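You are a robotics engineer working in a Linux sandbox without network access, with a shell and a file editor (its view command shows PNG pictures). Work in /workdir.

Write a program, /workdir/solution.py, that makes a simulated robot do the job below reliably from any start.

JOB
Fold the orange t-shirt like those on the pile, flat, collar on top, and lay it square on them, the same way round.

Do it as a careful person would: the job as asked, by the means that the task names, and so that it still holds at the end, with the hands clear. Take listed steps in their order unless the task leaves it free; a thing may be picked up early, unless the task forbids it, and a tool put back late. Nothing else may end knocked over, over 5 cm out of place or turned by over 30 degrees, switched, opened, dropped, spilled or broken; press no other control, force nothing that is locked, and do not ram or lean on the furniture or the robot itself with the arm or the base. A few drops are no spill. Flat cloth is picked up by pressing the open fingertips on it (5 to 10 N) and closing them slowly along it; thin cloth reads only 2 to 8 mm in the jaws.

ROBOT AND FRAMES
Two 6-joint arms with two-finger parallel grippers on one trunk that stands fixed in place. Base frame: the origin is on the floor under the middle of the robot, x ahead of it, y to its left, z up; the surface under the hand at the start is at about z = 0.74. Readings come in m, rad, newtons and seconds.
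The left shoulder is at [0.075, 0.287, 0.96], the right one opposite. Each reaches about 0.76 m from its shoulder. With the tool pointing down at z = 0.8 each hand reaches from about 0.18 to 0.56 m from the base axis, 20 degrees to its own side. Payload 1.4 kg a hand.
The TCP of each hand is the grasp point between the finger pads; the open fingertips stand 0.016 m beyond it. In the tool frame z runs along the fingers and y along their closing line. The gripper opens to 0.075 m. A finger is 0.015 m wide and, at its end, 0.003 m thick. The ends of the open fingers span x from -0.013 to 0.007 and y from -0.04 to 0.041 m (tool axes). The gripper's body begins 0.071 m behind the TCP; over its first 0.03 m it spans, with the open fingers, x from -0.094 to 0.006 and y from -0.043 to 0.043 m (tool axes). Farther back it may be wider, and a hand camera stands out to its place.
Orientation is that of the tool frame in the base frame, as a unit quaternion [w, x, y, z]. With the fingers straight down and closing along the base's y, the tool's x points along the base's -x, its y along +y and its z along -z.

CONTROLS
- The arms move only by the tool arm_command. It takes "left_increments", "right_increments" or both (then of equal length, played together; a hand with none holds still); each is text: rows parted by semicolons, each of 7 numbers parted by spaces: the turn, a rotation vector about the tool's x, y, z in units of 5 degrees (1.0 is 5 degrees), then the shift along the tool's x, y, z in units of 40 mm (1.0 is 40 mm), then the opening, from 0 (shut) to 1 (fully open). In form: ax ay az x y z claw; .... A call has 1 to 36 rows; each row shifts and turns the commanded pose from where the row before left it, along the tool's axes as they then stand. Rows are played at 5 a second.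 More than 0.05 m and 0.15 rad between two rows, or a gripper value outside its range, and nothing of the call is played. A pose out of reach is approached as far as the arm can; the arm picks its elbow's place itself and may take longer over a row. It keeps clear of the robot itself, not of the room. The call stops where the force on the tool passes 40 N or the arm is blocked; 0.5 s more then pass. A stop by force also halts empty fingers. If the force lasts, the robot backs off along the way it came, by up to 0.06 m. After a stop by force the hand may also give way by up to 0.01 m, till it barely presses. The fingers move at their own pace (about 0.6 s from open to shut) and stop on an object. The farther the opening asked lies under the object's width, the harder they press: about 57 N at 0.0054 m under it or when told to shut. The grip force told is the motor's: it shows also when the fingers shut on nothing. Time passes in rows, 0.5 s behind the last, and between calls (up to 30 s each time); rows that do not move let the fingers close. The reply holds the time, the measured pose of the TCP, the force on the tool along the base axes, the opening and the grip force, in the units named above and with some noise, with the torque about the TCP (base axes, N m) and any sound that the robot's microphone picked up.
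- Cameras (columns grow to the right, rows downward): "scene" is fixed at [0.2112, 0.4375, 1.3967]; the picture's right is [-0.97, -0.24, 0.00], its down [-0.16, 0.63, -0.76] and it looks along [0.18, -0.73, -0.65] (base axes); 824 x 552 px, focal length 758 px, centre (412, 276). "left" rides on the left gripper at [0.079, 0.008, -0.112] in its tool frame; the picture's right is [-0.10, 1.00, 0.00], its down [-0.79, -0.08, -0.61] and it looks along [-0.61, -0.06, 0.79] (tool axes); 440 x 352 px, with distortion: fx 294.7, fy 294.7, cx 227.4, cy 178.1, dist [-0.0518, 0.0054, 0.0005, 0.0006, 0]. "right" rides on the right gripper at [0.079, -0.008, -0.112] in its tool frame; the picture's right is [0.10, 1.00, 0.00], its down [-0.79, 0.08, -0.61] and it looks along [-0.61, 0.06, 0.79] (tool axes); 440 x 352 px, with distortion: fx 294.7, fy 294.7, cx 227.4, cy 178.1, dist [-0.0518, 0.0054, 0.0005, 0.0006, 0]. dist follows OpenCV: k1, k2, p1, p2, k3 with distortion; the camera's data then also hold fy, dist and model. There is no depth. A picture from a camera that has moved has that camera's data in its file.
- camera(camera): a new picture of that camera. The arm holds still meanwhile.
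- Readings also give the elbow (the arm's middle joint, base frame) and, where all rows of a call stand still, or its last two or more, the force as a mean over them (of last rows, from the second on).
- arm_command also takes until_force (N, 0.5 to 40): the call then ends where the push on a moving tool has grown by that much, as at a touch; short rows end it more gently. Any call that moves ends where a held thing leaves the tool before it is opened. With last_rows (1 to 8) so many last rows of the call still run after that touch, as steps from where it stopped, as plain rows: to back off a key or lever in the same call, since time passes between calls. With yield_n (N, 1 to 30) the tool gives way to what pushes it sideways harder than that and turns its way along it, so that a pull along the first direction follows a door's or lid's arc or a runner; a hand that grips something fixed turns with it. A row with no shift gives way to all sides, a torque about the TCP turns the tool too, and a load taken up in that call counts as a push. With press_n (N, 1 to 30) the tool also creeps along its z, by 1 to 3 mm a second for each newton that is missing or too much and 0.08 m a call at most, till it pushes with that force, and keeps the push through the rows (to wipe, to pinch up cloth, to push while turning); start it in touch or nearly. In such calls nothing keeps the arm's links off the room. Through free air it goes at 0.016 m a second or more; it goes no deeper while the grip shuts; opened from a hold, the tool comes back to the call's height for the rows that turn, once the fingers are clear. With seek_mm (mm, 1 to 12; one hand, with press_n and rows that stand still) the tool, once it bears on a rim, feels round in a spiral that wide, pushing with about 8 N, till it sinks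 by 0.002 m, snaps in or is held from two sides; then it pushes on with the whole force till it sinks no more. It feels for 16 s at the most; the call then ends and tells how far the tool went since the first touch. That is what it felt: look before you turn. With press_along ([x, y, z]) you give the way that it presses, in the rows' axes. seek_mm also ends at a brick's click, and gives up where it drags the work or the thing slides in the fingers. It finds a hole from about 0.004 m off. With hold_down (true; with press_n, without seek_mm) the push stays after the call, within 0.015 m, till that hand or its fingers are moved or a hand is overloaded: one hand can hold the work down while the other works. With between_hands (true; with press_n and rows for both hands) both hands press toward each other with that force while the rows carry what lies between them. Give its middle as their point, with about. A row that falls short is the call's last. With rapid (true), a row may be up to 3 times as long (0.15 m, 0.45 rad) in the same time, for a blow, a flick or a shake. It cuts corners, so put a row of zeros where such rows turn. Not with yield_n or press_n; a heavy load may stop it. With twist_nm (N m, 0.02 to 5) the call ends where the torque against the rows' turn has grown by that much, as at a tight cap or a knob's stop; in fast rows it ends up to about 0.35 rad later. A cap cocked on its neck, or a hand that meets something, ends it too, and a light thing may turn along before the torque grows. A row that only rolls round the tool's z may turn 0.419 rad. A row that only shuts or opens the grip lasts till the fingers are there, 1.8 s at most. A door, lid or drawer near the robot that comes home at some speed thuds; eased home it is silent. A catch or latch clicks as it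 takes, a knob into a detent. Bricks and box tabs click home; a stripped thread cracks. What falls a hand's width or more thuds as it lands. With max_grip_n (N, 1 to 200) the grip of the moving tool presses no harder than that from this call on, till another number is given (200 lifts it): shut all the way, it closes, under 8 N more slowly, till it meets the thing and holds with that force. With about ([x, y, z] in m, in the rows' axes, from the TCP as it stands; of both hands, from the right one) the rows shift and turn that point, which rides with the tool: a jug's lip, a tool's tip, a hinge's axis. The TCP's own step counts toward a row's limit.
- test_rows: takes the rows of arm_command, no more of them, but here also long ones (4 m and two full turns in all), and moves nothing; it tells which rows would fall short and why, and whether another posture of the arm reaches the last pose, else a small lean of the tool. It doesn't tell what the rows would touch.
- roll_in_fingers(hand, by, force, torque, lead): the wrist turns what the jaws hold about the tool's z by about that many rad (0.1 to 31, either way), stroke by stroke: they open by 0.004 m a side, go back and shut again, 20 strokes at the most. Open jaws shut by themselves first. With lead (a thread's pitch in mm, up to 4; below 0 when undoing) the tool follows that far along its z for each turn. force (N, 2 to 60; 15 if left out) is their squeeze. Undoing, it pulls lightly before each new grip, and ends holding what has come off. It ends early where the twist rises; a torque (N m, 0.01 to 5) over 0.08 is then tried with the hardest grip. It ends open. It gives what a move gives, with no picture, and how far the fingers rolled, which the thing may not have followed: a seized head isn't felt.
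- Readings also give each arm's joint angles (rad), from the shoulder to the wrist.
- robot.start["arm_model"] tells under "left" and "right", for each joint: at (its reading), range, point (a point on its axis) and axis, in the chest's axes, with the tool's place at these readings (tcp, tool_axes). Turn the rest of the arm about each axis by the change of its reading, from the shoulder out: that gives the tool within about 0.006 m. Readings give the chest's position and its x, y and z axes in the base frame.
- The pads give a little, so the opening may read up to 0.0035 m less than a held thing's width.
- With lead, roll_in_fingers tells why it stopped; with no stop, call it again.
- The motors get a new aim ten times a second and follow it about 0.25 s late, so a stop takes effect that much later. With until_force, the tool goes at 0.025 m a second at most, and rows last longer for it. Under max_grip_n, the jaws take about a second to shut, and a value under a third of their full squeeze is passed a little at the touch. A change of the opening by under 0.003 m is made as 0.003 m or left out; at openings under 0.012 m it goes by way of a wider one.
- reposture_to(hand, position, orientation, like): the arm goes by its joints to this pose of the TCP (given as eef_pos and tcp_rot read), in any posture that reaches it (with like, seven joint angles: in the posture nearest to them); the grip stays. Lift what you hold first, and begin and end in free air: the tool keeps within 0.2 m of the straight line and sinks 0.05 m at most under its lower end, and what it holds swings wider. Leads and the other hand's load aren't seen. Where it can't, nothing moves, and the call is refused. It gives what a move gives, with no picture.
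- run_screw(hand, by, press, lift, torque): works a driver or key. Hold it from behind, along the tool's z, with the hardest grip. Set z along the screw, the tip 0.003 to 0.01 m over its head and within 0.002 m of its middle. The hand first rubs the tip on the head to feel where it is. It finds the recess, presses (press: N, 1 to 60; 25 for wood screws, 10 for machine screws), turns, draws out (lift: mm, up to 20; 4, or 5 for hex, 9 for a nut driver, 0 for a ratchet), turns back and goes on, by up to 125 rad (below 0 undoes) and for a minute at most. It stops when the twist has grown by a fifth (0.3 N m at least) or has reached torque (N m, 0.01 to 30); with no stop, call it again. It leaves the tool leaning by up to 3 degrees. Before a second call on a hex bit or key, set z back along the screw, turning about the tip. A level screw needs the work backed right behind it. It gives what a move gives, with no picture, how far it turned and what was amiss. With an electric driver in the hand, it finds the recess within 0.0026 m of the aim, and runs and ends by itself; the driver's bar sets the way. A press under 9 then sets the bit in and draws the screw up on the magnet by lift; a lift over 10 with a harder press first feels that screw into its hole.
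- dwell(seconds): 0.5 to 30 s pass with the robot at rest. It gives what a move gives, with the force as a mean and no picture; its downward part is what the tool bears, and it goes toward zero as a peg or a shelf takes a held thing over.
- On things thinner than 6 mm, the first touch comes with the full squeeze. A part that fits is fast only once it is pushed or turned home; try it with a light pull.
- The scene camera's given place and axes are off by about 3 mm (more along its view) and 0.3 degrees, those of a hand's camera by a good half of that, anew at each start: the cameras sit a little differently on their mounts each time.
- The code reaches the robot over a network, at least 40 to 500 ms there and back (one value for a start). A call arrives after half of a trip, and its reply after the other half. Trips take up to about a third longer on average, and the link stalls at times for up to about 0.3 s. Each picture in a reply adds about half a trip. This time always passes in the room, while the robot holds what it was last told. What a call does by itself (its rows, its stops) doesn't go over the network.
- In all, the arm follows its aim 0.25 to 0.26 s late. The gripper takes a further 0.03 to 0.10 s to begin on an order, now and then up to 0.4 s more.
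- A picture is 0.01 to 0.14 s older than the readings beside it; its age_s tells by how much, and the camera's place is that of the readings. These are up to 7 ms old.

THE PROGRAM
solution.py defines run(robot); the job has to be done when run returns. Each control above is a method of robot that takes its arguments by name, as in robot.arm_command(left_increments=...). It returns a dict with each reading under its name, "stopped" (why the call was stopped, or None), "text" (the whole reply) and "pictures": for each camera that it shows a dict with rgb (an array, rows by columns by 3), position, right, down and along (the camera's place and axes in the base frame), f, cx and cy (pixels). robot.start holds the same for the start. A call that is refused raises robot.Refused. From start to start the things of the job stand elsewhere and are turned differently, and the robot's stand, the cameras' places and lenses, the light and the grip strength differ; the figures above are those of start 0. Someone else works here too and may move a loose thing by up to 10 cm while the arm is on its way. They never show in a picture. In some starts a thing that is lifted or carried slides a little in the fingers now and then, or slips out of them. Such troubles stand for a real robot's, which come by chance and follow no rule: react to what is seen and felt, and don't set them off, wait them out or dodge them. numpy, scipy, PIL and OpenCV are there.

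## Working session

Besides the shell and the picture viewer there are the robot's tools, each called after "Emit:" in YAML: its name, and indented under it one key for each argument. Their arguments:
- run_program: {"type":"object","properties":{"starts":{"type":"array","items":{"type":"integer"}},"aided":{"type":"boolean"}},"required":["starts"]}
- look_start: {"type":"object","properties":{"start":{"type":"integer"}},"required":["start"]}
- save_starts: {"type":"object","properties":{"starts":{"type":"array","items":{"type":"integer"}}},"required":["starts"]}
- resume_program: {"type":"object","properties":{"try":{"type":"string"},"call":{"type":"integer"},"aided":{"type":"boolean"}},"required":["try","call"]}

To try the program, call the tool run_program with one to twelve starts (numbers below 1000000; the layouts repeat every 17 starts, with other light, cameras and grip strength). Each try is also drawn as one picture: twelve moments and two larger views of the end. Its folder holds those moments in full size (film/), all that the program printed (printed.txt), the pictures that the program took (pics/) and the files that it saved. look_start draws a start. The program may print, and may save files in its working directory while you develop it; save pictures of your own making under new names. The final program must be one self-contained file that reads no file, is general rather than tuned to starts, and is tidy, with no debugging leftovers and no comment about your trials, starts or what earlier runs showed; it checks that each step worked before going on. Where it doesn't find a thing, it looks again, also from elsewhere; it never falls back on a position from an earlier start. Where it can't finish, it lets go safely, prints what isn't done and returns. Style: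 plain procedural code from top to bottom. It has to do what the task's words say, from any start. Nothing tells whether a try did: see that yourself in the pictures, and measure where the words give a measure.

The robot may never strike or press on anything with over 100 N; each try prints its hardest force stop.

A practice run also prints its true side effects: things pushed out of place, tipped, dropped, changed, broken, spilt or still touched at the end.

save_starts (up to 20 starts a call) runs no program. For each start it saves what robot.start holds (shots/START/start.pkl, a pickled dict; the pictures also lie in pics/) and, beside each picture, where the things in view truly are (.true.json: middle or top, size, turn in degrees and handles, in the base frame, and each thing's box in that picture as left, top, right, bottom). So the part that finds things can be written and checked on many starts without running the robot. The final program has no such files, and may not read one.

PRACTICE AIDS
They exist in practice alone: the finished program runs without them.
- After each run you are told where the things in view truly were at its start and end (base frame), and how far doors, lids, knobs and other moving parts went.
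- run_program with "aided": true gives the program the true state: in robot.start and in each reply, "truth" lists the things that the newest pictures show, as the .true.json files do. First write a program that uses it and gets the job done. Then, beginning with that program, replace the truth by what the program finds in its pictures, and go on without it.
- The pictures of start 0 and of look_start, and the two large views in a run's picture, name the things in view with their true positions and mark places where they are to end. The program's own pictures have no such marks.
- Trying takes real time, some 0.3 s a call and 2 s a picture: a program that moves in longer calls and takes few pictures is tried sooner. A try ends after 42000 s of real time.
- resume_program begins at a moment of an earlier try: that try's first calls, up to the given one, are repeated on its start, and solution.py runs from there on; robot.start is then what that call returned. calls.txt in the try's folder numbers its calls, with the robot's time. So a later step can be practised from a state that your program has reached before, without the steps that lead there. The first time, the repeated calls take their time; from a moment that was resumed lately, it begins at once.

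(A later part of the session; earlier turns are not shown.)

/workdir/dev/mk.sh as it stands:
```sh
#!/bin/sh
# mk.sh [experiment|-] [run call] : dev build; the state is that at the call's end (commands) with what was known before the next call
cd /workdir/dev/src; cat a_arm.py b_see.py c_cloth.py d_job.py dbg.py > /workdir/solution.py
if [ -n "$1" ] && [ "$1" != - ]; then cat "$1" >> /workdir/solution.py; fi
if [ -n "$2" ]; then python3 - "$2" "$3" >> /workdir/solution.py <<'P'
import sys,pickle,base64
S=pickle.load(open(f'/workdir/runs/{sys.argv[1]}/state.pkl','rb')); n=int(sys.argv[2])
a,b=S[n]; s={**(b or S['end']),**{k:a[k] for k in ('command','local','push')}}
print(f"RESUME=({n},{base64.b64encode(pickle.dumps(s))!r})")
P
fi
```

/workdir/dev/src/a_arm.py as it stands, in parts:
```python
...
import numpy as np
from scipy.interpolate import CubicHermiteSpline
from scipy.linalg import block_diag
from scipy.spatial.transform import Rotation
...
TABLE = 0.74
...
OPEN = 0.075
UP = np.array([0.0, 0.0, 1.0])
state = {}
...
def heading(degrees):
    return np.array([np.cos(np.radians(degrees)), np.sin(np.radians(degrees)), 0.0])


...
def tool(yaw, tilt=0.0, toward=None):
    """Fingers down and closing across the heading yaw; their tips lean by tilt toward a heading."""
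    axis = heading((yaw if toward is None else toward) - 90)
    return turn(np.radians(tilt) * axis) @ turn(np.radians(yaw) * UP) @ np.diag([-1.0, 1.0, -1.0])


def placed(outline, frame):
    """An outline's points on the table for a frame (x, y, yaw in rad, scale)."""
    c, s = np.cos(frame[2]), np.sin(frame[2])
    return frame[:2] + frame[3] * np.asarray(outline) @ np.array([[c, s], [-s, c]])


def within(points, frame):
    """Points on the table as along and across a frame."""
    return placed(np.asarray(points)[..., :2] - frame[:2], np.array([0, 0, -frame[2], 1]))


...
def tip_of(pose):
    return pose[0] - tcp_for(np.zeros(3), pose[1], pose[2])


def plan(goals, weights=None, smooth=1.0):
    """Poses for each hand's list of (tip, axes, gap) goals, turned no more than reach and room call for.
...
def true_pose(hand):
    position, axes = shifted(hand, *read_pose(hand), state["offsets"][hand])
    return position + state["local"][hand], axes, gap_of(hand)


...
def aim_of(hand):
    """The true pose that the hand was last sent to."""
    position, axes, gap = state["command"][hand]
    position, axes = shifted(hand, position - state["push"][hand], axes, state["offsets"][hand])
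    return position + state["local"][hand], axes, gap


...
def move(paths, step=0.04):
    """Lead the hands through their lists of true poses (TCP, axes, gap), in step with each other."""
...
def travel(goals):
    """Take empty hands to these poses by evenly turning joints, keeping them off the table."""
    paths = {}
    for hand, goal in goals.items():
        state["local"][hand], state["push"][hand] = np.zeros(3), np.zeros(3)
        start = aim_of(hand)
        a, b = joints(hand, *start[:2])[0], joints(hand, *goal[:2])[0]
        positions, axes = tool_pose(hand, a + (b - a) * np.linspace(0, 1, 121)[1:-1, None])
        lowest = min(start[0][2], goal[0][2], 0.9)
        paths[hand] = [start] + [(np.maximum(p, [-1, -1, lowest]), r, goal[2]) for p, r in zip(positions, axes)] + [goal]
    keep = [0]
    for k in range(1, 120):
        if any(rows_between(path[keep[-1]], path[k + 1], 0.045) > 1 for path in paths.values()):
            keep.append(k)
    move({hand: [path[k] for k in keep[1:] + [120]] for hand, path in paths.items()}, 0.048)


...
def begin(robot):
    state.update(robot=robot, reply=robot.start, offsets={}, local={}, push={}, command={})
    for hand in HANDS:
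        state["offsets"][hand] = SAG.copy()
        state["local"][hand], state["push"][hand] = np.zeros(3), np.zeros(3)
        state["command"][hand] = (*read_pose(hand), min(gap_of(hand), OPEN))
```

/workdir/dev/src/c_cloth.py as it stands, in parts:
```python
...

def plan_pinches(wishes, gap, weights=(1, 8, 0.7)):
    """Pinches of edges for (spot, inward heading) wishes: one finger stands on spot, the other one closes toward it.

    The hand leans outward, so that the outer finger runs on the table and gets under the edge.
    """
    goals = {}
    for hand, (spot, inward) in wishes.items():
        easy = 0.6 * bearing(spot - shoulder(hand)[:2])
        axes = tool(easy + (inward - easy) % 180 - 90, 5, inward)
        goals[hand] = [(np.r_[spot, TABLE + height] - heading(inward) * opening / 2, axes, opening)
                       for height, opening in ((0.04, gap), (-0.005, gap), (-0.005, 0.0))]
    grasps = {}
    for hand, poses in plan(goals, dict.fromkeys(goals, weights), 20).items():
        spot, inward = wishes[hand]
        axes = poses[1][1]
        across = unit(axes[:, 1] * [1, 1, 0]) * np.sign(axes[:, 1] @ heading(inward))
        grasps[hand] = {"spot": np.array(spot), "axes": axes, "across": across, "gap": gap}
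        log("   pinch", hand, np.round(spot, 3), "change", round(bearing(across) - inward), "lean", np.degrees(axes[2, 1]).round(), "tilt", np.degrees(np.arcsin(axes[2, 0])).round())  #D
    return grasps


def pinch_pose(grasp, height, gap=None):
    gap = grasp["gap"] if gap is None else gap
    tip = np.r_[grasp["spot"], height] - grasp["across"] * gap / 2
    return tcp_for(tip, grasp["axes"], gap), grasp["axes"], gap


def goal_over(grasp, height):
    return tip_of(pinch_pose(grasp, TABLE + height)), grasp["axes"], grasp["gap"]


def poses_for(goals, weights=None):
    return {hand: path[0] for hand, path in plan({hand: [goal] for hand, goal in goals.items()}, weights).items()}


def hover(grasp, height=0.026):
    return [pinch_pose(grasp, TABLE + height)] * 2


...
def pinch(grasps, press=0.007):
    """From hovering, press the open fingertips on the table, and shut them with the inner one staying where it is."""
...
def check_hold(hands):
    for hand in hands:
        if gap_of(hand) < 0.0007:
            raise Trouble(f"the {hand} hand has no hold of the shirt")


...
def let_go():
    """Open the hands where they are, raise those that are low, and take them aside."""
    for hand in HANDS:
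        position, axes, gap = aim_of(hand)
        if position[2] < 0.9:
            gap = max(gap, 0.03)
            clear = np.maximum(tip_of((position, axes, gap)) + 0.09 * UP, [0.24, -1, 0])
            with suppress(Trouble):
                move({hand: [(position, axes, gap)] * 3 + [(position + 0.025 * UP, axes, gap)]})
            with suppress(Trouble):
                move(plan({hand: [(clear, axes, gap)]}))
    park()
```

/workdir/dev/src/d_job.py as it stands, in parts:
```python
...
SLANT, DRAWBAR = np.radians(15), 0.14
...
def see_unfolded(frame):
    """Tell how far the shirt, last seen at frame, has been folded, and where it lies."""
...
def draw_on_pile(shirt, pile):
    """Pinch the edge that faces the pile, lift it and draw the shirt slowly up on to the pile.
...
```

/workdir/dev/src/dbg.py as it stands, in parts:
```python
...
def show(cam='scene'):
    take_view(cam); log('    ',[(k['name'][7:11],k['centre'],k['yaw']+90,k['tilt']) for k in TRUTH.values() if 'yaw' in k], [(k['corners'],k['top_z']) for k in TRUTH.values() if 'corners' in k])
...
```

```bash
cd /workdir/dev && cat src/d_job.py && cat src/dbg.py
```

```text
# ---------------------------------------------------------------- finding the shirt and the pile

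WORK = np.array([0.45, -0.03])
HEM_RANGE = 0.16, 0.225
SLANT, DRAWBAR = np.radians(15), 0.14


def survey(scene):
    """Find the flat shirt from high and low with both hands' cameras, and set the arms' readings right by it."""
    views = []
    for hand in HANDS:
        park([OTHER[hand]])
        views.append(look_at(hand, WORK))
        travel({hand: (np.array([0.27, 0.07 * SIDE[hand], 0.96]), tool(0), OPEN)})
        views.append(take_view(hand))
    park()
    frame, _ = search(votes_for(views, orange, CLOTH), SHIRT, np.arange(-180, 180, 4))
    frame, offsets, misses = calibrate(views + [scene], frame)
    note("survey", frame, [round(share_on([miss]), 2) for miss in misses])  #D
    if min(share_on([miss]) for miss in misses[:-1]) < 0.5:
        raise Trouble("the orange t-shirt is not found lying flat")
    state["offsets"] = offsets
    return {"form": "flat", "frame": frame, "outline": SHIRT}


def find_pile(first=(0.43, 0.4)):
    """The frame and the outline of the pile's top shirt, which has its print toward the fold."""
    for target in np.array([first, (0.33, 0.48), (0.52, 0.32), (0.45, 0.1)]):
        view = look_at("left", target)
        frame, area = search_form(votes_for([view], blue, PILE_TOP), "folded", np.arange(-90, 90, 4))
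        if area > 0.02:
            break
    else:
        raise Trouble("the pile is not found")
    if np.linalg.norm(frame[:2] - target) > 0.025:
        target, view = frame[:2], look_at("left", frame[:2])
    fits = [fit_form([view], "folded", frame + [0, 0, quarters * np.pi / 2, 0], blue, 0.021) for quarters in range(4)]
    spot = np.mgrid[-0.07:-0.035:0.005, -0.015:0.016:0.005].reshape(2, -1).T
    mask = blue(view["rgb"])

    def print_share(fit):
        where, shown = pixels_of(view, np.c_[placed(spot, fit["frame"]), np.full(len(spot), PILE_TOP)])
        return np.mean(shown & ~mask[where])

    pile = max(fits, key=print_share)
    pile["frame"][2] = wrapped(pile["frame"][2])
    note("pile", pile["frame"], np.array([print_share(fit) for fit in fits]))  #D
    if pile["match"] < 0.5 or print_share(pile) < 0.4:
        raise Trouble("the way round of the pile's shirts is not seen")
    return pile | {"seen at": target}


def see_unfolded(frame):
    """Tell how far the shirt, last seen at frame, has been folded, and where it lies."""
    views = look_with_both(WORK)
    votes = votes_for(views, orange, CLOTH)
    found = {form: search_form(votes, form, np.degrees(frame[2]) + np.arange(-24, 25, 3)) for form in FORMS}
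    note("forms", np.array([area for _, area in found.values()]))  #D
    form = max(found, key=lambda name: found[name][1])
    shirt = fit_form(views, form, np.r_[found[form][0][:3], frame[3]])
    if shirt["match"] < 0.45:
        raise Trouble("the shirt is out of shape")
    if form == "folded":
        shirt["frame"][2] += np.pi
    return shirt


def see_folded(target, yaw, pile):
    """Find the folded shirt, turned by about yaw, on the table or on the pile."""
    for _ in range(3):
        view = look_at("left", target)
        frame, area = search_form(votes_for([view], orange, TABLE + 0.03), "folded", np.degrees(yaw) + np.arange(-39, 40, 3))
        if area > 0.02 and np.linalg.norm(frame[:2] - target) < 0.1:
            on_pile = np.linalg.norm(frame[:2] - pile["frame"][:2]) < 0.12
            return fit_form([view], "folded", frame, orange, (PILE_TOP - TABLE) * on_pile) | {"on pile": on_pile}
        target = frame[:2] if area > 0.005 else WORK + [0, 0.15]
    raise Trouble("the folded shirt is not found")


# ---------------------------------------------------------------- folding

def fold_side(shirt, side, goal, half_width):
    """Take a side by hem corner and cuff, draw the shirt to the goal frame, and lay that side over."""
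    far, near = HANDS[::side]
    frame, yaw = shirt["frame"], np.degrees(goal[2])
    held = {near: (0.014, 0.158), far: (0.376, 0.256)}
    grasps = {}
    for hand, (along, across) in held.items():
        grasps |= plan_pinches({hand: (placed([along, side * across], frame), np.degrees(frame[2]) - 90 * side)}, 0.045)

    def arc(hand, share, at=goal, taut=0.0):
        along, across = held[hand]
        radius, angle = across - half_width - 0.0025, np.pi * share
        landing = 0.012 if hand == near else 0.014 + 0.006 * (side < 0)
        height = TABLE + 0.008 + (landing - 0.008) * share + (0.9 if hand == near else 0.8) * radius * np.sin(angle)
        axes = grasps[hand]["axes"] if hand == far else tool(yaw, 22, yaw + 90 * side)
        return np.r_[placed([along, side * (across - radius * (1 - np.cos(angle) - taut))], at), height], axes, 0.0

    fixed = (20, 20, 20)
    waiting = np.r_[placed([0.33, 0], frame)[0], 0.4 * side, 0.86], tool(0, 25), 0.045
    past_stand = np.maximum(goal_over(grasps[near], 0.04)[0], [0.215, -1, 0]), tool(yaw, -28), 0.045
    ready = poses_for({near: (past_stand[0] + 0.04 * UP, *past_stand[1:])}) | poses_for({far: waiting})
    travel(ready)
    move(plan({near: [past_stand] * 2}))
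    settle(near, shirt)
    move({near: hover(grasps[near])})
    pinch({near: grasps[near]})
    aside = poses_for({near: arc(near, 0.08, frame), far: goal_over(grasps[far], 0.026)}, {far: fixed})[near]
    above = poses_for({far: goal_over(grasps[far], 0.07)})[far]
    move({near: [pinch_pose(grasps[near], TABLE + 0.01, 0.0), aside], far: [ready[far]] * 2 + [above] + hover(grasps[far])})
    check_hold([near])
    settle(far, shirt)
    pinch({far: grasps[far]})
    if np.any(goal != frame):
        move(plan({hand: [arc(hand, 0.1, frame)] + [arc(hand, 0.2, frame + f * (goal - frame), 0.08 * f)
                                                    for f in np.linspace(0, 1, 6)] for hand in held}), 0.03)
        check_hold(HANDS)
        show()  #D
        shares = np.linspace(0.3, 1, 7)
    else:
        shares = np.linspace(0, 1, 9)[1:]
    move(plan({hand: [arc(hand, share) for share in shares] for hand in held}), 0.035)
    for hand in held:
        make_up_lag(hand)
    move(plan({hand: brush_off(*arc(hand, 1)[:2], heading(yaw - 90 * side)) for hand in held}))


def work_frame(frame):
    """Where the flat shirt is drawn to, as far as a pull on its left side can: straight ahead and near."""
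    if frame[1] + 0.3 * frame[2] > -0.02:
        return frame
    nearest = placed(SHIRT[[0, -1]], frame)[:, 0].min()
    sideways = -frame[1]
    along = np.clip(max(0.225, nearest - 0.012) - frame[0], -0.6 * max(sideways, 0), 0.2 * max(sideways, 0))
    return np.array([frame[0] + along, 0, 0, frame[3]])


def fold_in_half(shirt):
    """Take the shoulders and roll the upper half low over the lower one, so that the sleeves stay inside."""
    frame, yaw = shirt["frame"], np.degrees(shirt["frame"][2])
    held = {hand: shirt["outline"][corner] - [0.022, 0.022 * SIDE[hand]] for hand, corner in zip(HANDS, (2, -3))}
    grasps = plan_pinches({hand: (placed(held[hand], frame), yaw + 180 + 45 * SIDE[hand]) for hand in HANDS}, 0.055, (2, 8, 0.5))
    start, end = held["left"][0], 0.056
    way = [(start - 0.002, 0.02, 0), (start - 0.015, 0.05, 0.05), (start - 0.05, 0.075, 0.2), (start - 0.1, 0.085, 0.4),
           (start - 0.155, 0.085, 0.6), (start - 0.21, 0.085, 0.8), (start - 0.26, 0.085, 0.9),
           (end + 0.1, 0.075, 1), (end + 0.05, 0.06, 1), (end + 0.015, 0.04, 1), (end, 0.02, 1)]

    def goal(hand, along, height, turned):
        across = held[hand][1] + 0.004 * SIDE[hand] * min(1, 3 * turned)
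        axes = tool(yaw - SIDE[hand] * (45 + 90 * turned), 40 - 25 * turned)
        return np.r_[placed([along, across], frame), TABLE + height], axes, 0.0

    travel(poses_for({hand: goal_over(grasps[hand], 0.07) for hand in HANDS}))
    move({hand: hover(grasps[hand], 0.032) for hand in HANDS})
    for hand in HANDS:
        settle(hand, shirt, 0.012)
    pinch(grasps, 0.009)
    move({hand: [pinch_pose(grasps[hand], TABLE, 0.0)] for hand in HANDS})
    move(plan({hand: [goal(hand, *point) for point in way] for hand in HANDS}), 0.035)
    for hand in HANDS:
        make_up_lag(hand)
    move(plan({hand: brush_off(*goal(hand, *way[-1])[:2], heading(yaw + 180 - 45 * SIDE[hand])) for hand in HANDS}))


# ---------------------------------------------------------------- moving the folded shirt

def slide(way, surface, lengthwise):
    """Press the left hand's open fingertips on the shirt, and lead them through (x, y, turn in rad) points.

    As far as the wrist allows, the fingertips stand side by side across the shirt, clear of its collar.
    """
    way = np.array(way)
    rolls = way[:, 2] - np.radians([bearing(point[:2] - shoulder("left")[:2]) for point in way])
    easiest, slack = -(rolls.max() + rolls.min()) / 2, max(0.0, 1.7 - np.ptp(rolls) / 2)
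    yaws = np.degrees(way[:, 2] + easiest + np.clip(wrapped(2 * (lengthwise - easiest)) / 2, -slack, slack))

    def goal(k, height):
        return np.r_[way[k, :2], surface + height], tool(yaws[k]), OPEN

    upright = {"left": (8, 4, 1)}
    travel(poses_for({"left": goal(0, 0.11)}))
    move(plan({"left": [goal(0, 0.06)] * 2}, upright))
    make_up_lag("left")
    move(plan({"left": [goal(0, height) for height in (0.04, 0.02, 0.008, 0.002)]}, upright))
    move(plan({"left": [goal(k, 0.002) for k in range(1, len(way))]}, upright), 0.025)
    move(plan({"left": [goal(-1, height) for height in (0.05, 0.11)]}, upright))


def slide_strip(frame):
    """Slide the shirt lengthwise by its leading part, till both its hem and its shoulders are within reach."""
    far = np.clip(frame[0], HEM_RANGE[0] + 0.02, HEM_RANGE[1] - 0.011) - frame[0]
    start = placed([0.3 if far > 0 else 0.14, 0], frame)
    shift = (far + 0.008 * np.sign(far)) * heading(np.degrees(frame[2]))[:2]
    slide([np.r_[start + share * shift, 0] for share in (0, 0.5, 1)], TABLE - 0.002, frame[2])


def slide_folded(frame, goal):
    """Slide and turn the folded shirt on the table; a large turn is made where the table has room for it."""
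    angle = wrapped(goal[2] - frame[2]) * 1.05
    points = [np.r_[frame[:2], 0], np.r_[goal[:2], angle]]
    if abs(angle) > np.pi / 4:
        points.insert(1, np.array([0.42, 0.02, angle]))
    way = [points[0]]
        count = int(max(np.linalg.norm(b[:2] - a[:2]) / 0.025, abs(b[2] - a[2]) / 0.14)) + 1
        way += list(np.linspace(a, b, count + 1)[1:])
    slide(way, TABLE, frame[2])


def look_close(thing, colour, raised):
    """Find a folded shirt anew from the left hand's posture for pinching it, so that the arm's own errors cancel."""
    frame = thing["frame"]
    over = np.r_[placed([-0.085, 0.02], frame), TABLE + raised + 0.17]
    travel(poses_for({"left": (over, tool(np.degrees(frame[2])), OPEN)}))
    found = fit_form([take_view("left")], "folded", frame, colour, raised)
    note("close", offset_from(found["frame"], frame), found["outline"][2], round(found["match"], 2))  #D
    if found["match"] < 0.4:
        raise Trouble("a folded shirt is no longer where it was")
    return found


def draw_on_pile(shirt, pile):
    """Pinch the edge that faces the pile, lift it and draw the shirt slowly up on to the pile.

    The pinch lies toward the collar, or the hem's corner would hang down and get tucked under. So the shirt
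    trails the hand aslant, and the hand steers it like a trailer, on a curve that ends with the shirt square.
    """
    place = look_close(pile, blue, 0.021)["frame"]
    shirt = look_close(shirt, orange, 0.0)
    frame, yaw = shirt["frame"], np.degrees(place[2])
    held = np.array([0.02, shirt["outline"][1, 1] - 0.044])
    grasp = plan_pinches({"left": (placed(held, frame), np.degrees(frame[2]) - 90)}, 0.07)["left"]
    start, end = within(grasp["spot"], place), held + [0, 0.016]
    slopes = np.tan(SLANT - np.array([wrapped(frame[2] - place[2]), 0]))
    track = CubicHermiteSpline([start[1], end[1]], [start[0], end[0]] - DRAWBAR * slopes, slopes)

    def goal(across, height, gap=0.0):
        at = np.clip(across, start[1], end[1])
        return np.r_[placed([track(at) + DRAWBAR * track(at, 1), across], place), TABLE + height], tool(yaw), gap

    lift = [(start[1] - 0.01, 0.045), (start[1] - 0.01, 0.08), (start[1] + 0.015, 0.12), (-0.17, 0.12), (-0.14, 0.12)]
    cross = [(across, 0.12) for across in np.arange(-0.11, 0.02, 0.03)] + [(end[1] - 0.04, 0.095), (end[1] - 0.02, 0.065)]
    path = plan({"left": [goal(*point) for point in lift + cross]})["left"]
    travel(poses_for({"left": goal_over(grasp, 0.11)}) | {"right": look_pose("right", place[:2], path[:3] + path[-3:])})
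    show("right")  #D
    move({"left": hover(grasp, 0.05)})
    show("left")  #D
    pinch({"left": grasp}, 0.005)
    move({"left": [pinch_pose(grasp, TABLE + 0.015, 0.0)] + path[:len(lift)]}, 0.02)
    check_hold(["left"])
    show("right")  #D
    move({"left": path[len(lift):len(lift) + 3]}, 0.005); show("right")  #D
    move({"left": path[len(lift) + 3:]}, 0.005)
    show("right")  #D
    move(plan({"left": [goal(end[1], 0.06)] * 2}), 0.005)
    tip, axes, _ = goal(end[1], 0.06)
    move(plan({"left": [(tip + 0.021 * heading(yaw + 90) + high * UP, axes, 0.045) for high in (0, 0.005, 0.03, 0.08)]}), 0.03)
    show("right")  #D
    park(["right"])
    state["place"] = place  #D


# ---------------------------------------------------------------- the job

def offset_from(frame, goal):
    """How far a frame lies off a goal: along it, across it, and in degrees."""
    return np.r_[within(frame, goal), np.degrees(wrapped(frame[2] - goal[2]))]


def attempt(step, *arguments):
    """Do a step; if it fails, let go, so that the next look tells what is left to do."""
    try:
        step(*arguments)
    except Trouble as trouble:
        print(f"Trying again: {trouble}.")
        let_go()


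def fold(shirt, half_width):
    for _ in range(9):
        state["shirt"] = shirt  #D
        frame = shirt["frame"]
        if shirt["form"] == "flat":
            attempt(fold_side, shirt, 1, work_frame(frame), half_width)
        elif shirt["form"] == "half":
            attempt(fold_side, shirt, -1, frame, half_width)
        elif not HEM_RANGE[0] < frame[0] < HEM_RANGE[1]:
            attempt(slide_strip, frame)
        else:
            attempt(fold_in_half, shirt)
        shirt = see_unfolded(frame)
        show()  #D
        if shirt["form"] == "folded":
            return shirt
    raise Trouble("the shirt is not folded")


def beside(pile, table):
    """The frame next to the pile from which the shirt is drawn on to it; table holds the x of its two edges."""
    frame = np.r_[placed([0, -0.28], pile["frame"]), pile["frame"][2:]]
    corners = placed(pile["outline"], frame)[:, 0]
    shift = max(0.0, table[0] - 0.025 - corners.min()) + min(0.0, table[1] - corners.max())
    return np.r_[placed([shift / np.cos(frame[2]), 0], frame), frame[2:]]


def lay_on_pile(shirt, table):
    for _ in range(9):
        state["shirt"] = shirt  #D
        pile = state["pile"]
        goal = beside(pile, table)
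        off = np.abs(offset_from(shirt["frame"], goal))
        note("off", offset_from(shirt["frame"], goal))  #D
        if (off > [0.02, 0.015, 6]).any():
            attempt(slide_folded, shirt["frame"], goal)
            shirt = see_folded(goal[:2], goal[2], pile)
            continue
        state["pile"] = find_pile(pile["seen at"])
        if np.linalg.norm(state["pile"]["frame"][:2] - pile["frame"][:2]) < 0.012:
            attempt(draw_on_pile, shirt, pile)
            shirt = see_folded(pile["seen at"], goal[2], pile)
            if shirt["on pile"]:
                note("off", "pile", offset_from(shirt["frame"], pile["frame"]), shirt["outline"][2] * 2); show()  #D
                inspect(pile["frame"], dirs=(60,))  #D
                return
    raise Trouble("the shirt does not lie square on the pile")


def job():
    shirt = survey(make_view("scene", state["robot"].start["pictures"]["scene"]))
    reach = placed(SHIRT, shirt["frame"])[:, 0]
    table = reach.min() - 0.035, reach.max() + 0.02
    state["pile"] = find_pile()
    half_width = np.clip(state["pile"]["outline"][1, 1] + 0.005, 0.1, 0.112)
    park()
    state.update(half_width=half_width, table=table)  #D
    lay_on_pile(fold(shirt, half_width), table)
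    park()


import time, pickle, copy, base64
np.set_printoptions(precision=3, suppress=True, linewidth=170)
LOG=[]; SNAP={}; T0=time.time(); TXT=[]; TRUTH={}
def log(*a): TXT.append(' '.join(str(k) for k in a))
def note(*a):
    log('##',*a)
    if a[0] in ('EXC','!!','off'): print(f"[{state['robot'].n}]",*a)
def snap(): return copy.deepcopy({k:v for k,v in state.items() if k not in('robot','reply')})
class Spy:
    def __init__(s,robot,n=0): s.r=robot; s.start=robot.start; s.Refused=robot.Refused; s.n=n
    def __getattr__(s,name):
        def call(**k):
            import sys
            SNAP[s.n]=(SNAP.get(s.n,(snap(),))[0],snap())
            r=getattr(s.r,name)(**k); s.n+=1; SNAP[s.n]=(snap(),None)
            f=sys._getframe(1); tags=[]
            while f and len(tags)<4 and f.f_code.co_name!='run': tags.append(f.f_code.co_name); f=f.f_back
            tag='<'.join(t for t in tags if t not in ('move','take_view','job'))
            LOG.append((s.n,tag,{k:v for k,v in r.items() if k!='pictures'},state['command'].copy())); TRUTH.update({t['name']:t for t in r.get('truth',[])})
            if name=='arm_command':
                for h in HANDS:
                    if h+'_increments' in k:
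                        c=state['command'][h]; p=np.array(r[h+'_eef_pos']); w,x,y,z=r[h+'_tcp_rot']; R=Rotation.from_quat([x,y,z,w]).as_matrix()
                        log(f"[{s.n}] {tag} t={r['t']:.1f} w={time.time()-T0:.0f} n={k[h+'_increments'].count(';')+1} {h[0]} tip={tip_of((p,R,r[h+'_finger_gap'])).round(3)} err={((p-c[0])*1000).round()} F={np.round(r[h+'_ft_force'])} gap={r[h+'_finger_gap']} gf={r[h+'_finger_force']:.0f}")
                extra=[l for l in r['text'].split('\n') if not l.startswith(('left_','right_','chest','t:','left j','right j','stops so far'))]
                if extra: note('!!',extra)
            else: log(f"[{s.n}] {tag} {name} {k} w={time.time()-T0:.0f}")
            return r
        return call
VIEWS={}
_make_view=make_view
def make_view(name,picture):
    v=_make_view(name,picture); VIEWS[state['robot'].n]=v; return v
def dump():
    pickle.dump(LOG,open('log.pkl','wb')); SNAP['end']=snap(); pickle.dump(SNAP,open('state.pkl','wb')); open('log.txt','w').write('\n'.join(TXT)+'\n')
    pickle.dump({n:{k:x for k,x in v.items() if k!='rgb'}|{'hidden':np.packbits(v['hidden'])} for n,v in VIEWS.items()},open('views.pkl','wb'))
RESUME=None
def run(robot):
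    spy=Spy(robot,RESUME[0] if RESUME else 0)
    if RESUME:
        begin(spy); state.update(pickle.loads(base64.b64decode(RESUME[1])))
    else: begin(spy)
    try: job()
    except Exception as e:
        import traceback; note('EXC',repr(e),[f'{f.name}:{f.lineno}' for f in traceback.extract_tb(e.__traceback__)[1:]])
        if type(robot).__name__=='Fake': raise
    finally: dump()
def show(cam='scene'):
    take_view(cam); log('    ',[(k['name'][7:11],k['centre'],k['yaw']+90,k['tilt']) for k in TRUTH.values() if 'yaw' in k], [(k['corners'],k['top_z']) for k in TRUTH.values() if 'corners' in k])
def inspect(frame,hand='left',z=0.79,dirs=(0,60,120,180,270)):
    mount = orthonormal(np.array([[-0.1 * SIDE[hand], 1, 0], [-0.79, -0.08 * SIDE[hand], -0.61],[-0.61, -0.06 * SIDE[hand], 0.79]]).T)
    for d in dirs:
        dd,el,r,roll=(a.ravel() for a in np.meshgrid(np.radians(d+np.degrees(frame[2])+np.arange(-30,31,10)),np.radians(np.arange(15,56,5)),[0.24,0.28,0.32],np.radians(np.arange(0,360,15))))
        off=np.c_[np.cos(dd)*np.cos(el),np.sin(dd)*np.cos(el),np.sin(el)]; cam=np.r_[frame[:2],z]+r[:,None]*off; along=-off
        down=unit(-UP+along*along[:,2:]); down=down*np.cos(roll)[:,None]+np.cross(along,down)*np.sin(roll)[:,None]
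        axes=np.stack([np.cross(down,along),down,along],-1)@mount.T; places=cam-axes@np.array([0.079,0.008*SIDE[hand],-0.112])
        f,b=strains(hand,places,axes,OPEN); ang=joints(hand,places,axes)[0]
        good=(f<-0.004).all(1)&(np.abs(ang[:,3:])<[1.42,1.4,1.93]).all(1)&(places[:,0]>0.2)&((b[0][...,2]-b[1]).min(1)>0.84)&((b[0][...,1]+b[1]).max(1)<max(0.62,frame[1]+0.2))
        if not good.any(): log('no inspect',d); continue
        k=np.where(good,-el-0.5*np.abs(wrapped(dd-np.radians(d)-frame[2]))-0.1*np.abs(wrapped(roll)),-99).argmax()
        p,R,g=aim_of(hand)
        travel({hand:(np.r_[frame[:2]-[0.05,0],1.0],tool(0,20),OPEN)}); travel({hand:(places[k],axes[k],OPEN)}); take_view(hand)
```

```bash
cd /workdir/dev && diff old/src_040/d_job.py src/d_job.py; diff old/src_040/c_cloth.py src/c_cloth.py; ls /workdir/runs | tail -30; cat t18.py
```

```text
5d4
< PILE_TOP = TABLE + 0.041
6a6
> SLANT, DRAWBAR = np.radians(15), 0.14
87c87
<     held = {near: (0.014, 0.162), far: (0.376, 0.256)}
---
>     held = {near: (0.014, 0.158), far: (0.376, 0.256)}
90c90
<         grasps |= plan_pinches({hand: (placed([along, side * across], frame), np.degrees(frame[2]) - 90 * side)}, 0.042)
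---
>         grasps |= plan_pinches({hand: (placed([along, side * across], frame), np.degrees(frame[2]) - 90 * side)}, 0.045)
101,102c101,102
<     waiting = np.r_[placed([0.33, 0], frame)[0], 0.4 * side, 0.86], tool(0, 25), 0.042
<     past_stand = np.maximum(goal_over(grasps[near], 0.04)[0], [0.215, -1, 0]), tool(yaw, -28), 0.042
---
>     waiting = np.r_[placed([0.33, 0], frame)[0], 0.4 * side, 0.86], tool(0, 25), 0.045
>     past_stand = np.maximum(goal_over(grasps[near], 0.04)[0], [0.215, -1, 0]), tool(yaw, -28), 0.045
111a112
>     check_hold([near])
143c144
<     start, end = held["left"][0], 0.046
---
>     start, end = held["left"][0], 0.056
209a211,222
> def look_close(thing, colour, raised):
>     """Find a folded shirt anew from the left hand's posture for pinching it, so that the arm's own errors cancel."""
>     frame = thing["frame"]
>     over = np.r_[placed([-0.085, 0.02], frame), TABLE + raised + 0.17]
>     travel(poses_for({"left": (over, tool(np.degrees(frame[2])), OPEN)}))
>     found = fit_form([take_view("left")], "folded", frame, colour, raised)
>     note("close", offset_from(found["frame"], frame), found["outline"][2], round(found["match"], 2))  #D
>     if found["match"] < 0.4:
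>         raise Trouble("a folded shirt is no longer where it was")
>     return found
> 
> 
211c224
<     """Pinch the middle of the fold, lift it over the pile's side and draw the shirt up on to the pile.
---
>     """Pinch the edge that faces the pile, lift it and draw the shirt slowly up on to the pile.
213c226,227
<     The fold is the only edge that is stiff enough to stay clear of the pile.
---
>     The pinch lies toward the collar, or the hem's corner would hang down and get tucked under. So the shirt
>     trails the hand aslant, and the hand steers it like a trailer, on a curve that ends with the shirt square.
215,229c229,250
<     frame = shirt["frame"]
<     spot = placed([shirt["outline"][0, 0] + 0.045, 0], frame)
<     grasp = plan_pinches({"left": (spot, np.degrees(frame[2]))}, 0.07)["left"]
<     far = np.linalg.norm(pile["frame"][:2] - spot)
<     onward = (pile["frame"][:2] - spot) / far
< 
<     def goal(along, height, gap=0.0):
<         return np.r_[pile["frame"][:2] + along * onward, TABLE + height], tool(bearing(onward) - 90), gap
< 
<     travel(poses_for({"left": goal_over(grasp, 0.11)}))
<     move({"left": hover(grasp, 0.055)})
<     pinch({"left": grasp})
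<     way = [(0.003 - far, 0.04), (0.015 - far, 0.075), (0.045 - far, 0.105), (-0.05, 0.115), (0.05, 0.115)]
<     move({"left": [pinch_pose(grasp, TABLE + 0.015, 0.0)]})  #D
<     for point in way: move(plan({"left": [goal(*point)]}), 0.03); show()  #D
---
>     place = look_close(pile, blue, 0.021)["frame"]
>     shirt = look_close(shirt, orange, 0.0)
>     frame, yaw = shirt["frame"], np.degrees(place[2])
>     held = np.array([0.02, shirt["outline"][1, 1] - 0.044])
>     grasp = plan_pinches({"left": (placed(held, frame), np.degrees(frame[2]) - 90)}, 0.07)["left"]
>     start, end = within(grasp["spot"], place), held + [0, 0.016]
>     slopes = np.tan(SLANT - np.array([wrapped(frame[2] - place[2]), 0]))
>     track = CubicHermiteSpline([start[1], end[1]], [start[0], end[0]] - DRAWBAR * slopes, slopes)
> 
>     def goal(across, height, gap=0.0):
>         at = np.clip(across, start[1], end[1])
>         return np.r_[placed([track(at) + DRAWBAR * track(at, 1), across], place), TABLE + height], tool(yaw), gap
> 
>     lift = [(start[1] - 0.01, 0.045), (start[1] - 0.01, 0.08), (start[1] + 0.015, 0.12), (-0.17, 0.12), (-0.14, 0.12)]
>     cross = [(across, 0.12) for across in np.arange(-0.11, 0.02, 0.03)] + [(end[1] - 0.04, 0.095), (end[1] - 0.02, 0.065)]
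>     path = plan({"left": [goal(*point) for point in lift + cross]})["left"]
>     travel(poses_for({"left": goal_over(grasp, 0.11)}) | {"right": look_pose("right", place[:2], path[:3] + path[-3:])})
>     show("right")  #D
>     move({"left": hover(grasp, 0.05)})
>     show("left")  #D
>     pinch({"left": grasp}, 0.005)
>     move({"left": [pinch_pose(grasp, TABLE + 0.015, 0.0)] + path[:len(lift)]}, 0.02)
231,241c252,261
<     move(plan({"left": [goal(0.075, 0.09), goal(0.09, 0.06), goal(0.09, 0.06)]}), 0.03)
<     move(plan({"left": [goal(0.111, height, 0.045) for height in (0.06, 0.065, 0.09, 0.14)]}), 0.03)
< 
< 
< def nudge(frame, goal):
<     """Slide and turn the shirt on the pile."""
<     shift, angle = goal[:2] - frame[:2], wrapped(goal[2] - frame[2])
<     shift = shift + 0.012 * unit(shift) * (np.linalg.norm(shift) > 0.008)
<     angle = 1.03 * angle + np.clip(0.2 * angle, -0.05, 0.05)
<     slide([np.r_[frame[:2] + share * shift, share * angle] for share in np.linspace(0, 1, max(4, int(abs(angle) / 0.14) + 2))],
<           PILE_TOP + 0.003, frame[2])
---
>     show("right")  #D
>     move({"left": path[len(lift):len(lift) + 3]}, 0.005); show("right")  #D
>     move({"left": path[len(lift) + 3:]}, 0.005)
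>     show("right")  #D
>     move(plan({"left": [goal(end[1], 0.06)] * 2}), 0.005)
>     tip, axes, _ = goal(end[1], 0.06)
>     move(plan({"left": [(tip + 0.021 * heading(yaw + 90) + high * UP, axes, 0.045) for high in (0, 0.005, 0.03, 0.08)]}), 0.03)
>     show("right")  #D
>     park(["right"])
>     state["place"] = place  #D
248,249c268
<     along, across = placed(frame[:2] - goal[:2], np.array([0, 0, -goal[2], 1]))
<     return np.array([along, across, np.degrees(wrapped(frame[2] - goal[2]))])
---
>     return np.r_[within(frame, goal), np.degrees(wrapped(frame[2] - goal[2]))]
280,282c299,304
< def beside(pile):
<     """The frame next to the pile, the fold toward it, from which the shirt is drawn on to it."""
<     return np.array([pile["frame"][0], placed(pile["outline"], pile["frame"])[:, 1].min() - 0.195, -np.pi / 2, 1])
---
> def beside(pile, table):
>     """The frame next to the pile from which the shirt is drawn on to it; table holds the x of its two edges."""
>     frame = np.r_[placed([0, -0.28], pile["frame"]), pile["frame"][2:]]
>     corners = placed(pile["outline"], frame)[:, 0]
>     shift = max(0.0, table[0] - 0.025 - corners.min()) + min(0.0, table[1] - corners.max())
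>     return np.r_[placed([shift / np.cos(frame[2]), 0], frame), frame[2:]]
285,286c307
< def lay_on_pile(shirt, pile):
<     shirt["on pile"] = False
---
> def lay_on_pile(shirt, table):
288,289c309,311
<         state["shirt"], state["pile"] = shirt, pile  #D
<         goal = pile["frame"] if shirt["on pile"] else beside(pile)
---
>         state["shirt"] = shirt  #D
>         pile = state["pile"]
>         goal = beside(pile, table)
291,297c313,314
<         note("off", shirt["on pile"], offset_from(shirt["frame"], goal))  #D
<         target = pile["seen at"]
<         if shirt["on pile"]:
<             if (off < [0.011, 0.011, 4]).all():
<                 return
<             attempt(nudge, shirt["frame"], goal)
<         elif (off > [0.03, 0.035, 10]).any():
---
>         note("off", offset_from(shirt["frame"], goal))  #D
>         if (off > [0.02, 0.015, 6]).any():
299,303c316,319
<             target = goal[:2]
<         else:
<             before, pile = pile, find_pile(target)
<             if np.linalg.norm(pile["frame"][:2] - before["frame"][:2]) > 0.012:
<                 continue
---
>             shirt = see_folded(goal[:2], goal[2], pile)
>             continue
>         state["pile"] = find_pile(pile["seen at"])
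>         if np.linalg.norm(state["pile"]["frame"][:2] - pile["frame"][:2]) < 0.012:
305,307c321,325
<             target = pile["seen at"]
<         shirt = see_folded(target, goal[2], pile)
<         show()  #D
---
>             shirt = see_folded(pile["seen at"], goal[2], pile)
>             if shirt["on pile"]:
>                 note("off", "pile", offset_from(shirt["frame"], pile["frame"]), shirt["outline"][2] * 2); show()  #D
>                 inspect(pile["frame"], dirs=(60,))  #D
>                 return
313,314c331,334
<     pile = find_pile()
<     half_width = np.clip(pile["outline"][1, 1] + 0.005, 0.1, 0.112)
---
>     reach = placed(SHIRT, shirt["frame"])[:, 0]
>     table = reach.min() - 0.035, reach.max() + 0.02
>     state["pile"] = find_pile()
>     half_width = np.clip(state["pile"]["outline"][1, 1] + 0.005, 0.1, 0.112)
316,317c336,337
<     state.update(pile=pile, half_width=half_width)  #D
<     lay_on_pile(fold(shirt, half_width), pile)
---
>     state.update(half_width=half_width, table=table)  #D
>     lay_on_pile(fold(shirt, half_width), table)
5c5,8
<     """Pinches of edges for (spot, inward heading) wishes: one finger stands on spot, the other one closes toward it."""
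---
>     """Pinches of edges for (spot, inward heading) wishes: one finger stands on spot, the other one closes toward it.
> 
>     The hand leans outward, so that the outer finger runs on the table and gets under the edge.
>     """
9c12
<         axes = tool(easy + (inward - easy) % 180 - 90)
---
>         axes = tool(easy + (inward - easy) % 180 - 90, 5, inward)
58c61
< def pinch(grasps, press=0.005):
---
> def pinch(grasps, press=0.007):
100,101c103,107
<             move({hand: [(position, axes, gap)] * 2})
<             move(plan({hand: [(tip_of((position, axes, gap)) + high * UP, axes, gap) for high in (0.03, 0.07)]}))
---
>             clear = np.maximum(tip_of((position, axes, gap)) + 0.09 * UP, [0.24, -1, 0])
>             with suppress(Trouble):
>                 move({hand: [(position, axes, gap)] * 3 + [(position + 0.025 * UP, axes, gap)]})
>             with suppress(Trouble):
>                 move(plan({hand: [(clear, axes, gap)]}))
029_start2
029_start4
029_start8
030_start10
030_start13
030_start14
030_start2
030_start4
030_start8
031_start13
031_start14
031_start2
031_start4
031_start6
031_start9
032_start14
033_start14
034_start14
035_start14
036_start14
037_start14
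038_start14
039_start14
040_start14
041_start0
041_start13
041_start14
041_start2
041_start6
041_start9
from env import *
import re,glob,sys
lo,hi,what=int(sys.argv[1]),int(sys.argv[2]),sys.argv[3]
for d in sorted(glob.glob('/workdir/runs/*')):
    if not lo<=int(d.split('/')[-1][:3])<=hi: continue
    try: L=pickle.load(open(d+'/log.pkl','rb')); S=pickle.load(open(d+'/state.pkl','rb'))
    except Exception as e: continue
    if not L or len(L[0])<4: continue
    for i,(n,tag,r,cmd) in enumerate(L):
        if re.match('pinch<'+what,tag) and not (i+1<len(L) and L[i+1][1].startswith('pinch<')):
            for h in HANDS:
                if cmd[h][2]<0.001 and L[i-1][3][h][2]>0.01 and h+'_eef_pos' in r:
                    st=S[n][0]; state.update(st); state['reply']=r
                    p,R,g=true_pose(h); e=(np.array(r[h+'_eef_pos'])-cmd[h][0])*1000
                    out=(L[i-1][3][h][0]-cmd[h][0])*[1,1,0]; ax=R[:,1]*np.sign(R[:,1]@out); o=unit(ax*[1,1,0])
                    e0=(np.array(L[i-1][2][h+'_eef_pos'])-L[i-1][3][h][0])*1000
                    print(d[14:],n,h[0],tag[6:15],'near' if p[0]<0.4 else 'far ','lag %4.1f'%((e-e0)@o),'z %4.1f'%e[2],'Fz %4.1f'%r[h+'_ft_force'][2],'outer up %4.1f'%np.degrees(ax[2]),'tilt %3.0f'%np.degrees(R[2,0]),'gap %.4f'%g)
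```

```bash
cd /workdir/dev && cp -r src old/src_041 && python3 - <<'P'
import re
def sub(f,a,b,n=1):
    s=open(f).read(); assert s.count(a)>=1,(f,a); open(f,'w').write(s.replace(a,b) if n==0 else s.replace(a,b,n))
A,B,C,D=('src/'+k for k in('a_arm.py','b_see.py','c_cloth.py','d_job.py'))
sub(A,"from scipy.interpolate import CubicHermiteSpline\n","")
sub(A,"state.update(robot=robot, reply=robot.start, offsets={}, local={}, push={}, command={})","state.update(robot=robot, reply=robot.start, offsets={}, local={}, push={}, command={}, repeats=0)")
sub(C,'def plan_pinches(wishes, gap, weights=(1, 8, 0.7)):','def plan_pinches(wishes, gap, lean=0.0, weights=(1, 8, 0.7)):')
sub(C,'''    The hand leans outward, so that the outer finger runs on the table and gets under the edge.
    """
    goals = {}
''','''    Leaning outward, the hand puts more of its push on the outer finger. A repeated step leans a little differently.
    """
    goals, lean = {}, lean + (0, -2, 2)[state["repeats"] % 3]
''')
sub(C,'% 180 - 90, 5, inward)','% 180 - 90, lean, inward)')
sub(C,'def pinch(grasps, press=0.007):','def pinch(grasps, press=0.005):')
sub(C,'''        position, axes, gap = aim_of(hand)
        if position[2] < 0.9:
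            gap = max(gap, 0.03)
            clear = np.maximum(tip_of((position, axes, gap)) + 0.09 * UP, [0.24, -1, 0])
            with suppress(Trouble):
                move({hand: [(position, axes, gap)] * 3 + [(position + 0.025 * UP, axes, gap)]})
''','''        state["push"][hand] = np.zeros(3)
        position, axes, held = true_pose(hand)
        if position[2] < 0.9:
            gap, eased = max(held, 0.03), position + 0.004 * UP
            clear = np.maximum(tip_of((position, axes, gap)) + 0.09 * UP, [0.24, -1, 0])
            with suppress(Trouble):
                move({hand: [(eased, axes, held)] + [(eased, axes, gap)] * 3 + [(position + 0.03 * UP, axes, gap)]})
''')
sub(D,'SLANT, DRAWBAR = np.radians(15), 0.14\n','')
sub(D,'''        grasps |= plan_pinches({hand: (placed([along, side * across], frame), np.degrees(frame[2]) - 90 * side)}, 0.045)
''','''        wish = placed([along, side * across], frame), np.degrees(frame[2]) - 90 * side
        grasps |= plan_pinches({hand: wish}, 0.045, 4.5 if hand == near else 0.5)
''')
sub(D,'pinch({near: grasps[near]})','pinch({near: grasps[near]}, 0.006)')
sub(D,'0.055, (2, 8, 0.5))','0.055, 0, (2, 8, 0.5))')
sub(D,'held["left"][0], 0.056','held["left"][0], 0.054')
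s=open(D).read()
a=s.index('def look_close'); b=s.index('# ---------------------------------------------------------------- the job')
s=s[:a]+'''def draw_on_pile(shirt, pile):
    """Pinch the edge that faces the pile, lift it and draw the shirt slowly up on to the pile.

    The pinch lies toward the collar, or the hem's corner would hang down and get tucked under. So the shirt
    trails the hand a little aslant, and the hand ends with a swing that sets it square.
    """
    frame, place = shirt["frame"], pile["frame"]
    yaw = np.degrees(place[2])
    held = np.array([0.02, shirt["outline"][1, 1] - 0.054])
    grasp = plan_pinches({"left": (placed(held, frame), np.degrees(frame[2]) - 90)}, OPEN)["left"]
    start, end = within(grasp["spot"], place), held + [0, 0.016]
    line = held[0] - 0.014 - 0.22 * within(frame, place)[0]

    def goal(across, height):
        along = np.interp(across, [start[1], start[1] + 0.08, end[1] - 0.06, end[1]], [start[0], line, line, end[0]])
        return np.r_[placed([along, across], place), TABLE + height], tool(yaw), 0.0

    lift = [(start[1] - 0.01, 0.045), (start[1] - 0.01, 0.08), (start[1] + 0.015, 0.12), (-0.17, 0.12), (-0.14, 0.12)]
    cross = [(across, 0.12) for across in np.arange(-0.11, 0.02, 0.03)] + [(end[1] - 0.04, 0.095), (end[1] - 0.02, 0.065)]
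    path = plan({"left": [goal(*point) for point in lift + cross + [(end[1], 0.06)] * 2]})["left"]
    travel(poses_for({"left": goal_over(grasp, 0.11)}))
    move({"left": hover(grasp, 0.05)})
    show("left")  #D
    pinch({"left": grasp})
    move({"left": [pinch_pose(grasp, TABLE + 0.015, 0.0)] + path[:len(lift)]}, 0.02)
    check_hold(["left"])
    show()  #D
    move({"left": path[len(lift):]}, 0.005)
    show("left"); show()  #D
    tip, axes, _ = goal(end[1], 0.06)
    move(plan({"left": [(tip + 0.026 * heading(yaw + 90) + high * UP, axes, 0.056) for high in (0, 0.005, 0.03, 0.08)]}), 0.03)


'''+s[b:]
open(D,'w').write(s)
sub(D,'''        shirt = see_unfolded(frame)
        show()  #D
''','''        before, shirt = shirt, see_unfolded(frame)
        state["repeats"] = state["repeats"] + 1 if shirt["form"] == before["form"] and stuck else 0
        show()  #D
''')
s=open(D).read()
s=s.replace('''    """Do a step; if it fails, let go, so that the next look tells what is left to do."""
    try:
        step(*arguments)
    except Trouble as trouble:
        print(f"Trying again: {trouble}.")
        let_go()
''','''    """Do a step; if it fails, let go, so that the next look tells what is left to do."""
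    try:
        step(*arguments)
        state["repeats"] = 0
    except Trouble as trouble:
        print(f"Trying again: {trouble}.")
        state["repeats"] += 1
        let_go()
''').replace('''        before, shirt = shirt, see_unfolded(frame)
        state["repeats"] = state["repeats"] + 1 if shirt["form"] == before["form"] and stuck else 0
''','''        shirt = see_unfolded(frame)
''')
open(D,'w').write(s)
P
./mk.sh && time python3 fake.py 2>&1 | tail -30
```

```text
0 folded t=213 {}
1 folded t=209 {'stand': (0.005, 67)}
2 folded t=203 {'stand': (0.005, 69)}
3 folded t=211 {'r1': (0.005, 42)}
4 folded t=232 {'r1': (0.005, 20)}
5 folded t=209 {}
6 folded t=204 {}
7 folded t=207 {'stand': (0.005, 65)}
8 folded t=204 {}
9 folded t=203 {'r1': (0.004, 40), 'stand': (0.004, 66)}
10 folded t=237 {}
11 folded t=204 {'r1': (0.004, 42)}
12 folded t=222 {}
13 folded t=225 {'r1': (0.005, 42)}
14 folded t=210 {}
15 folded t=212 {'r1': (0.005, 20)}
16 folded t=224 {}
real	1m48.326s
user	1m59.087s
sys	0m0.915s
```

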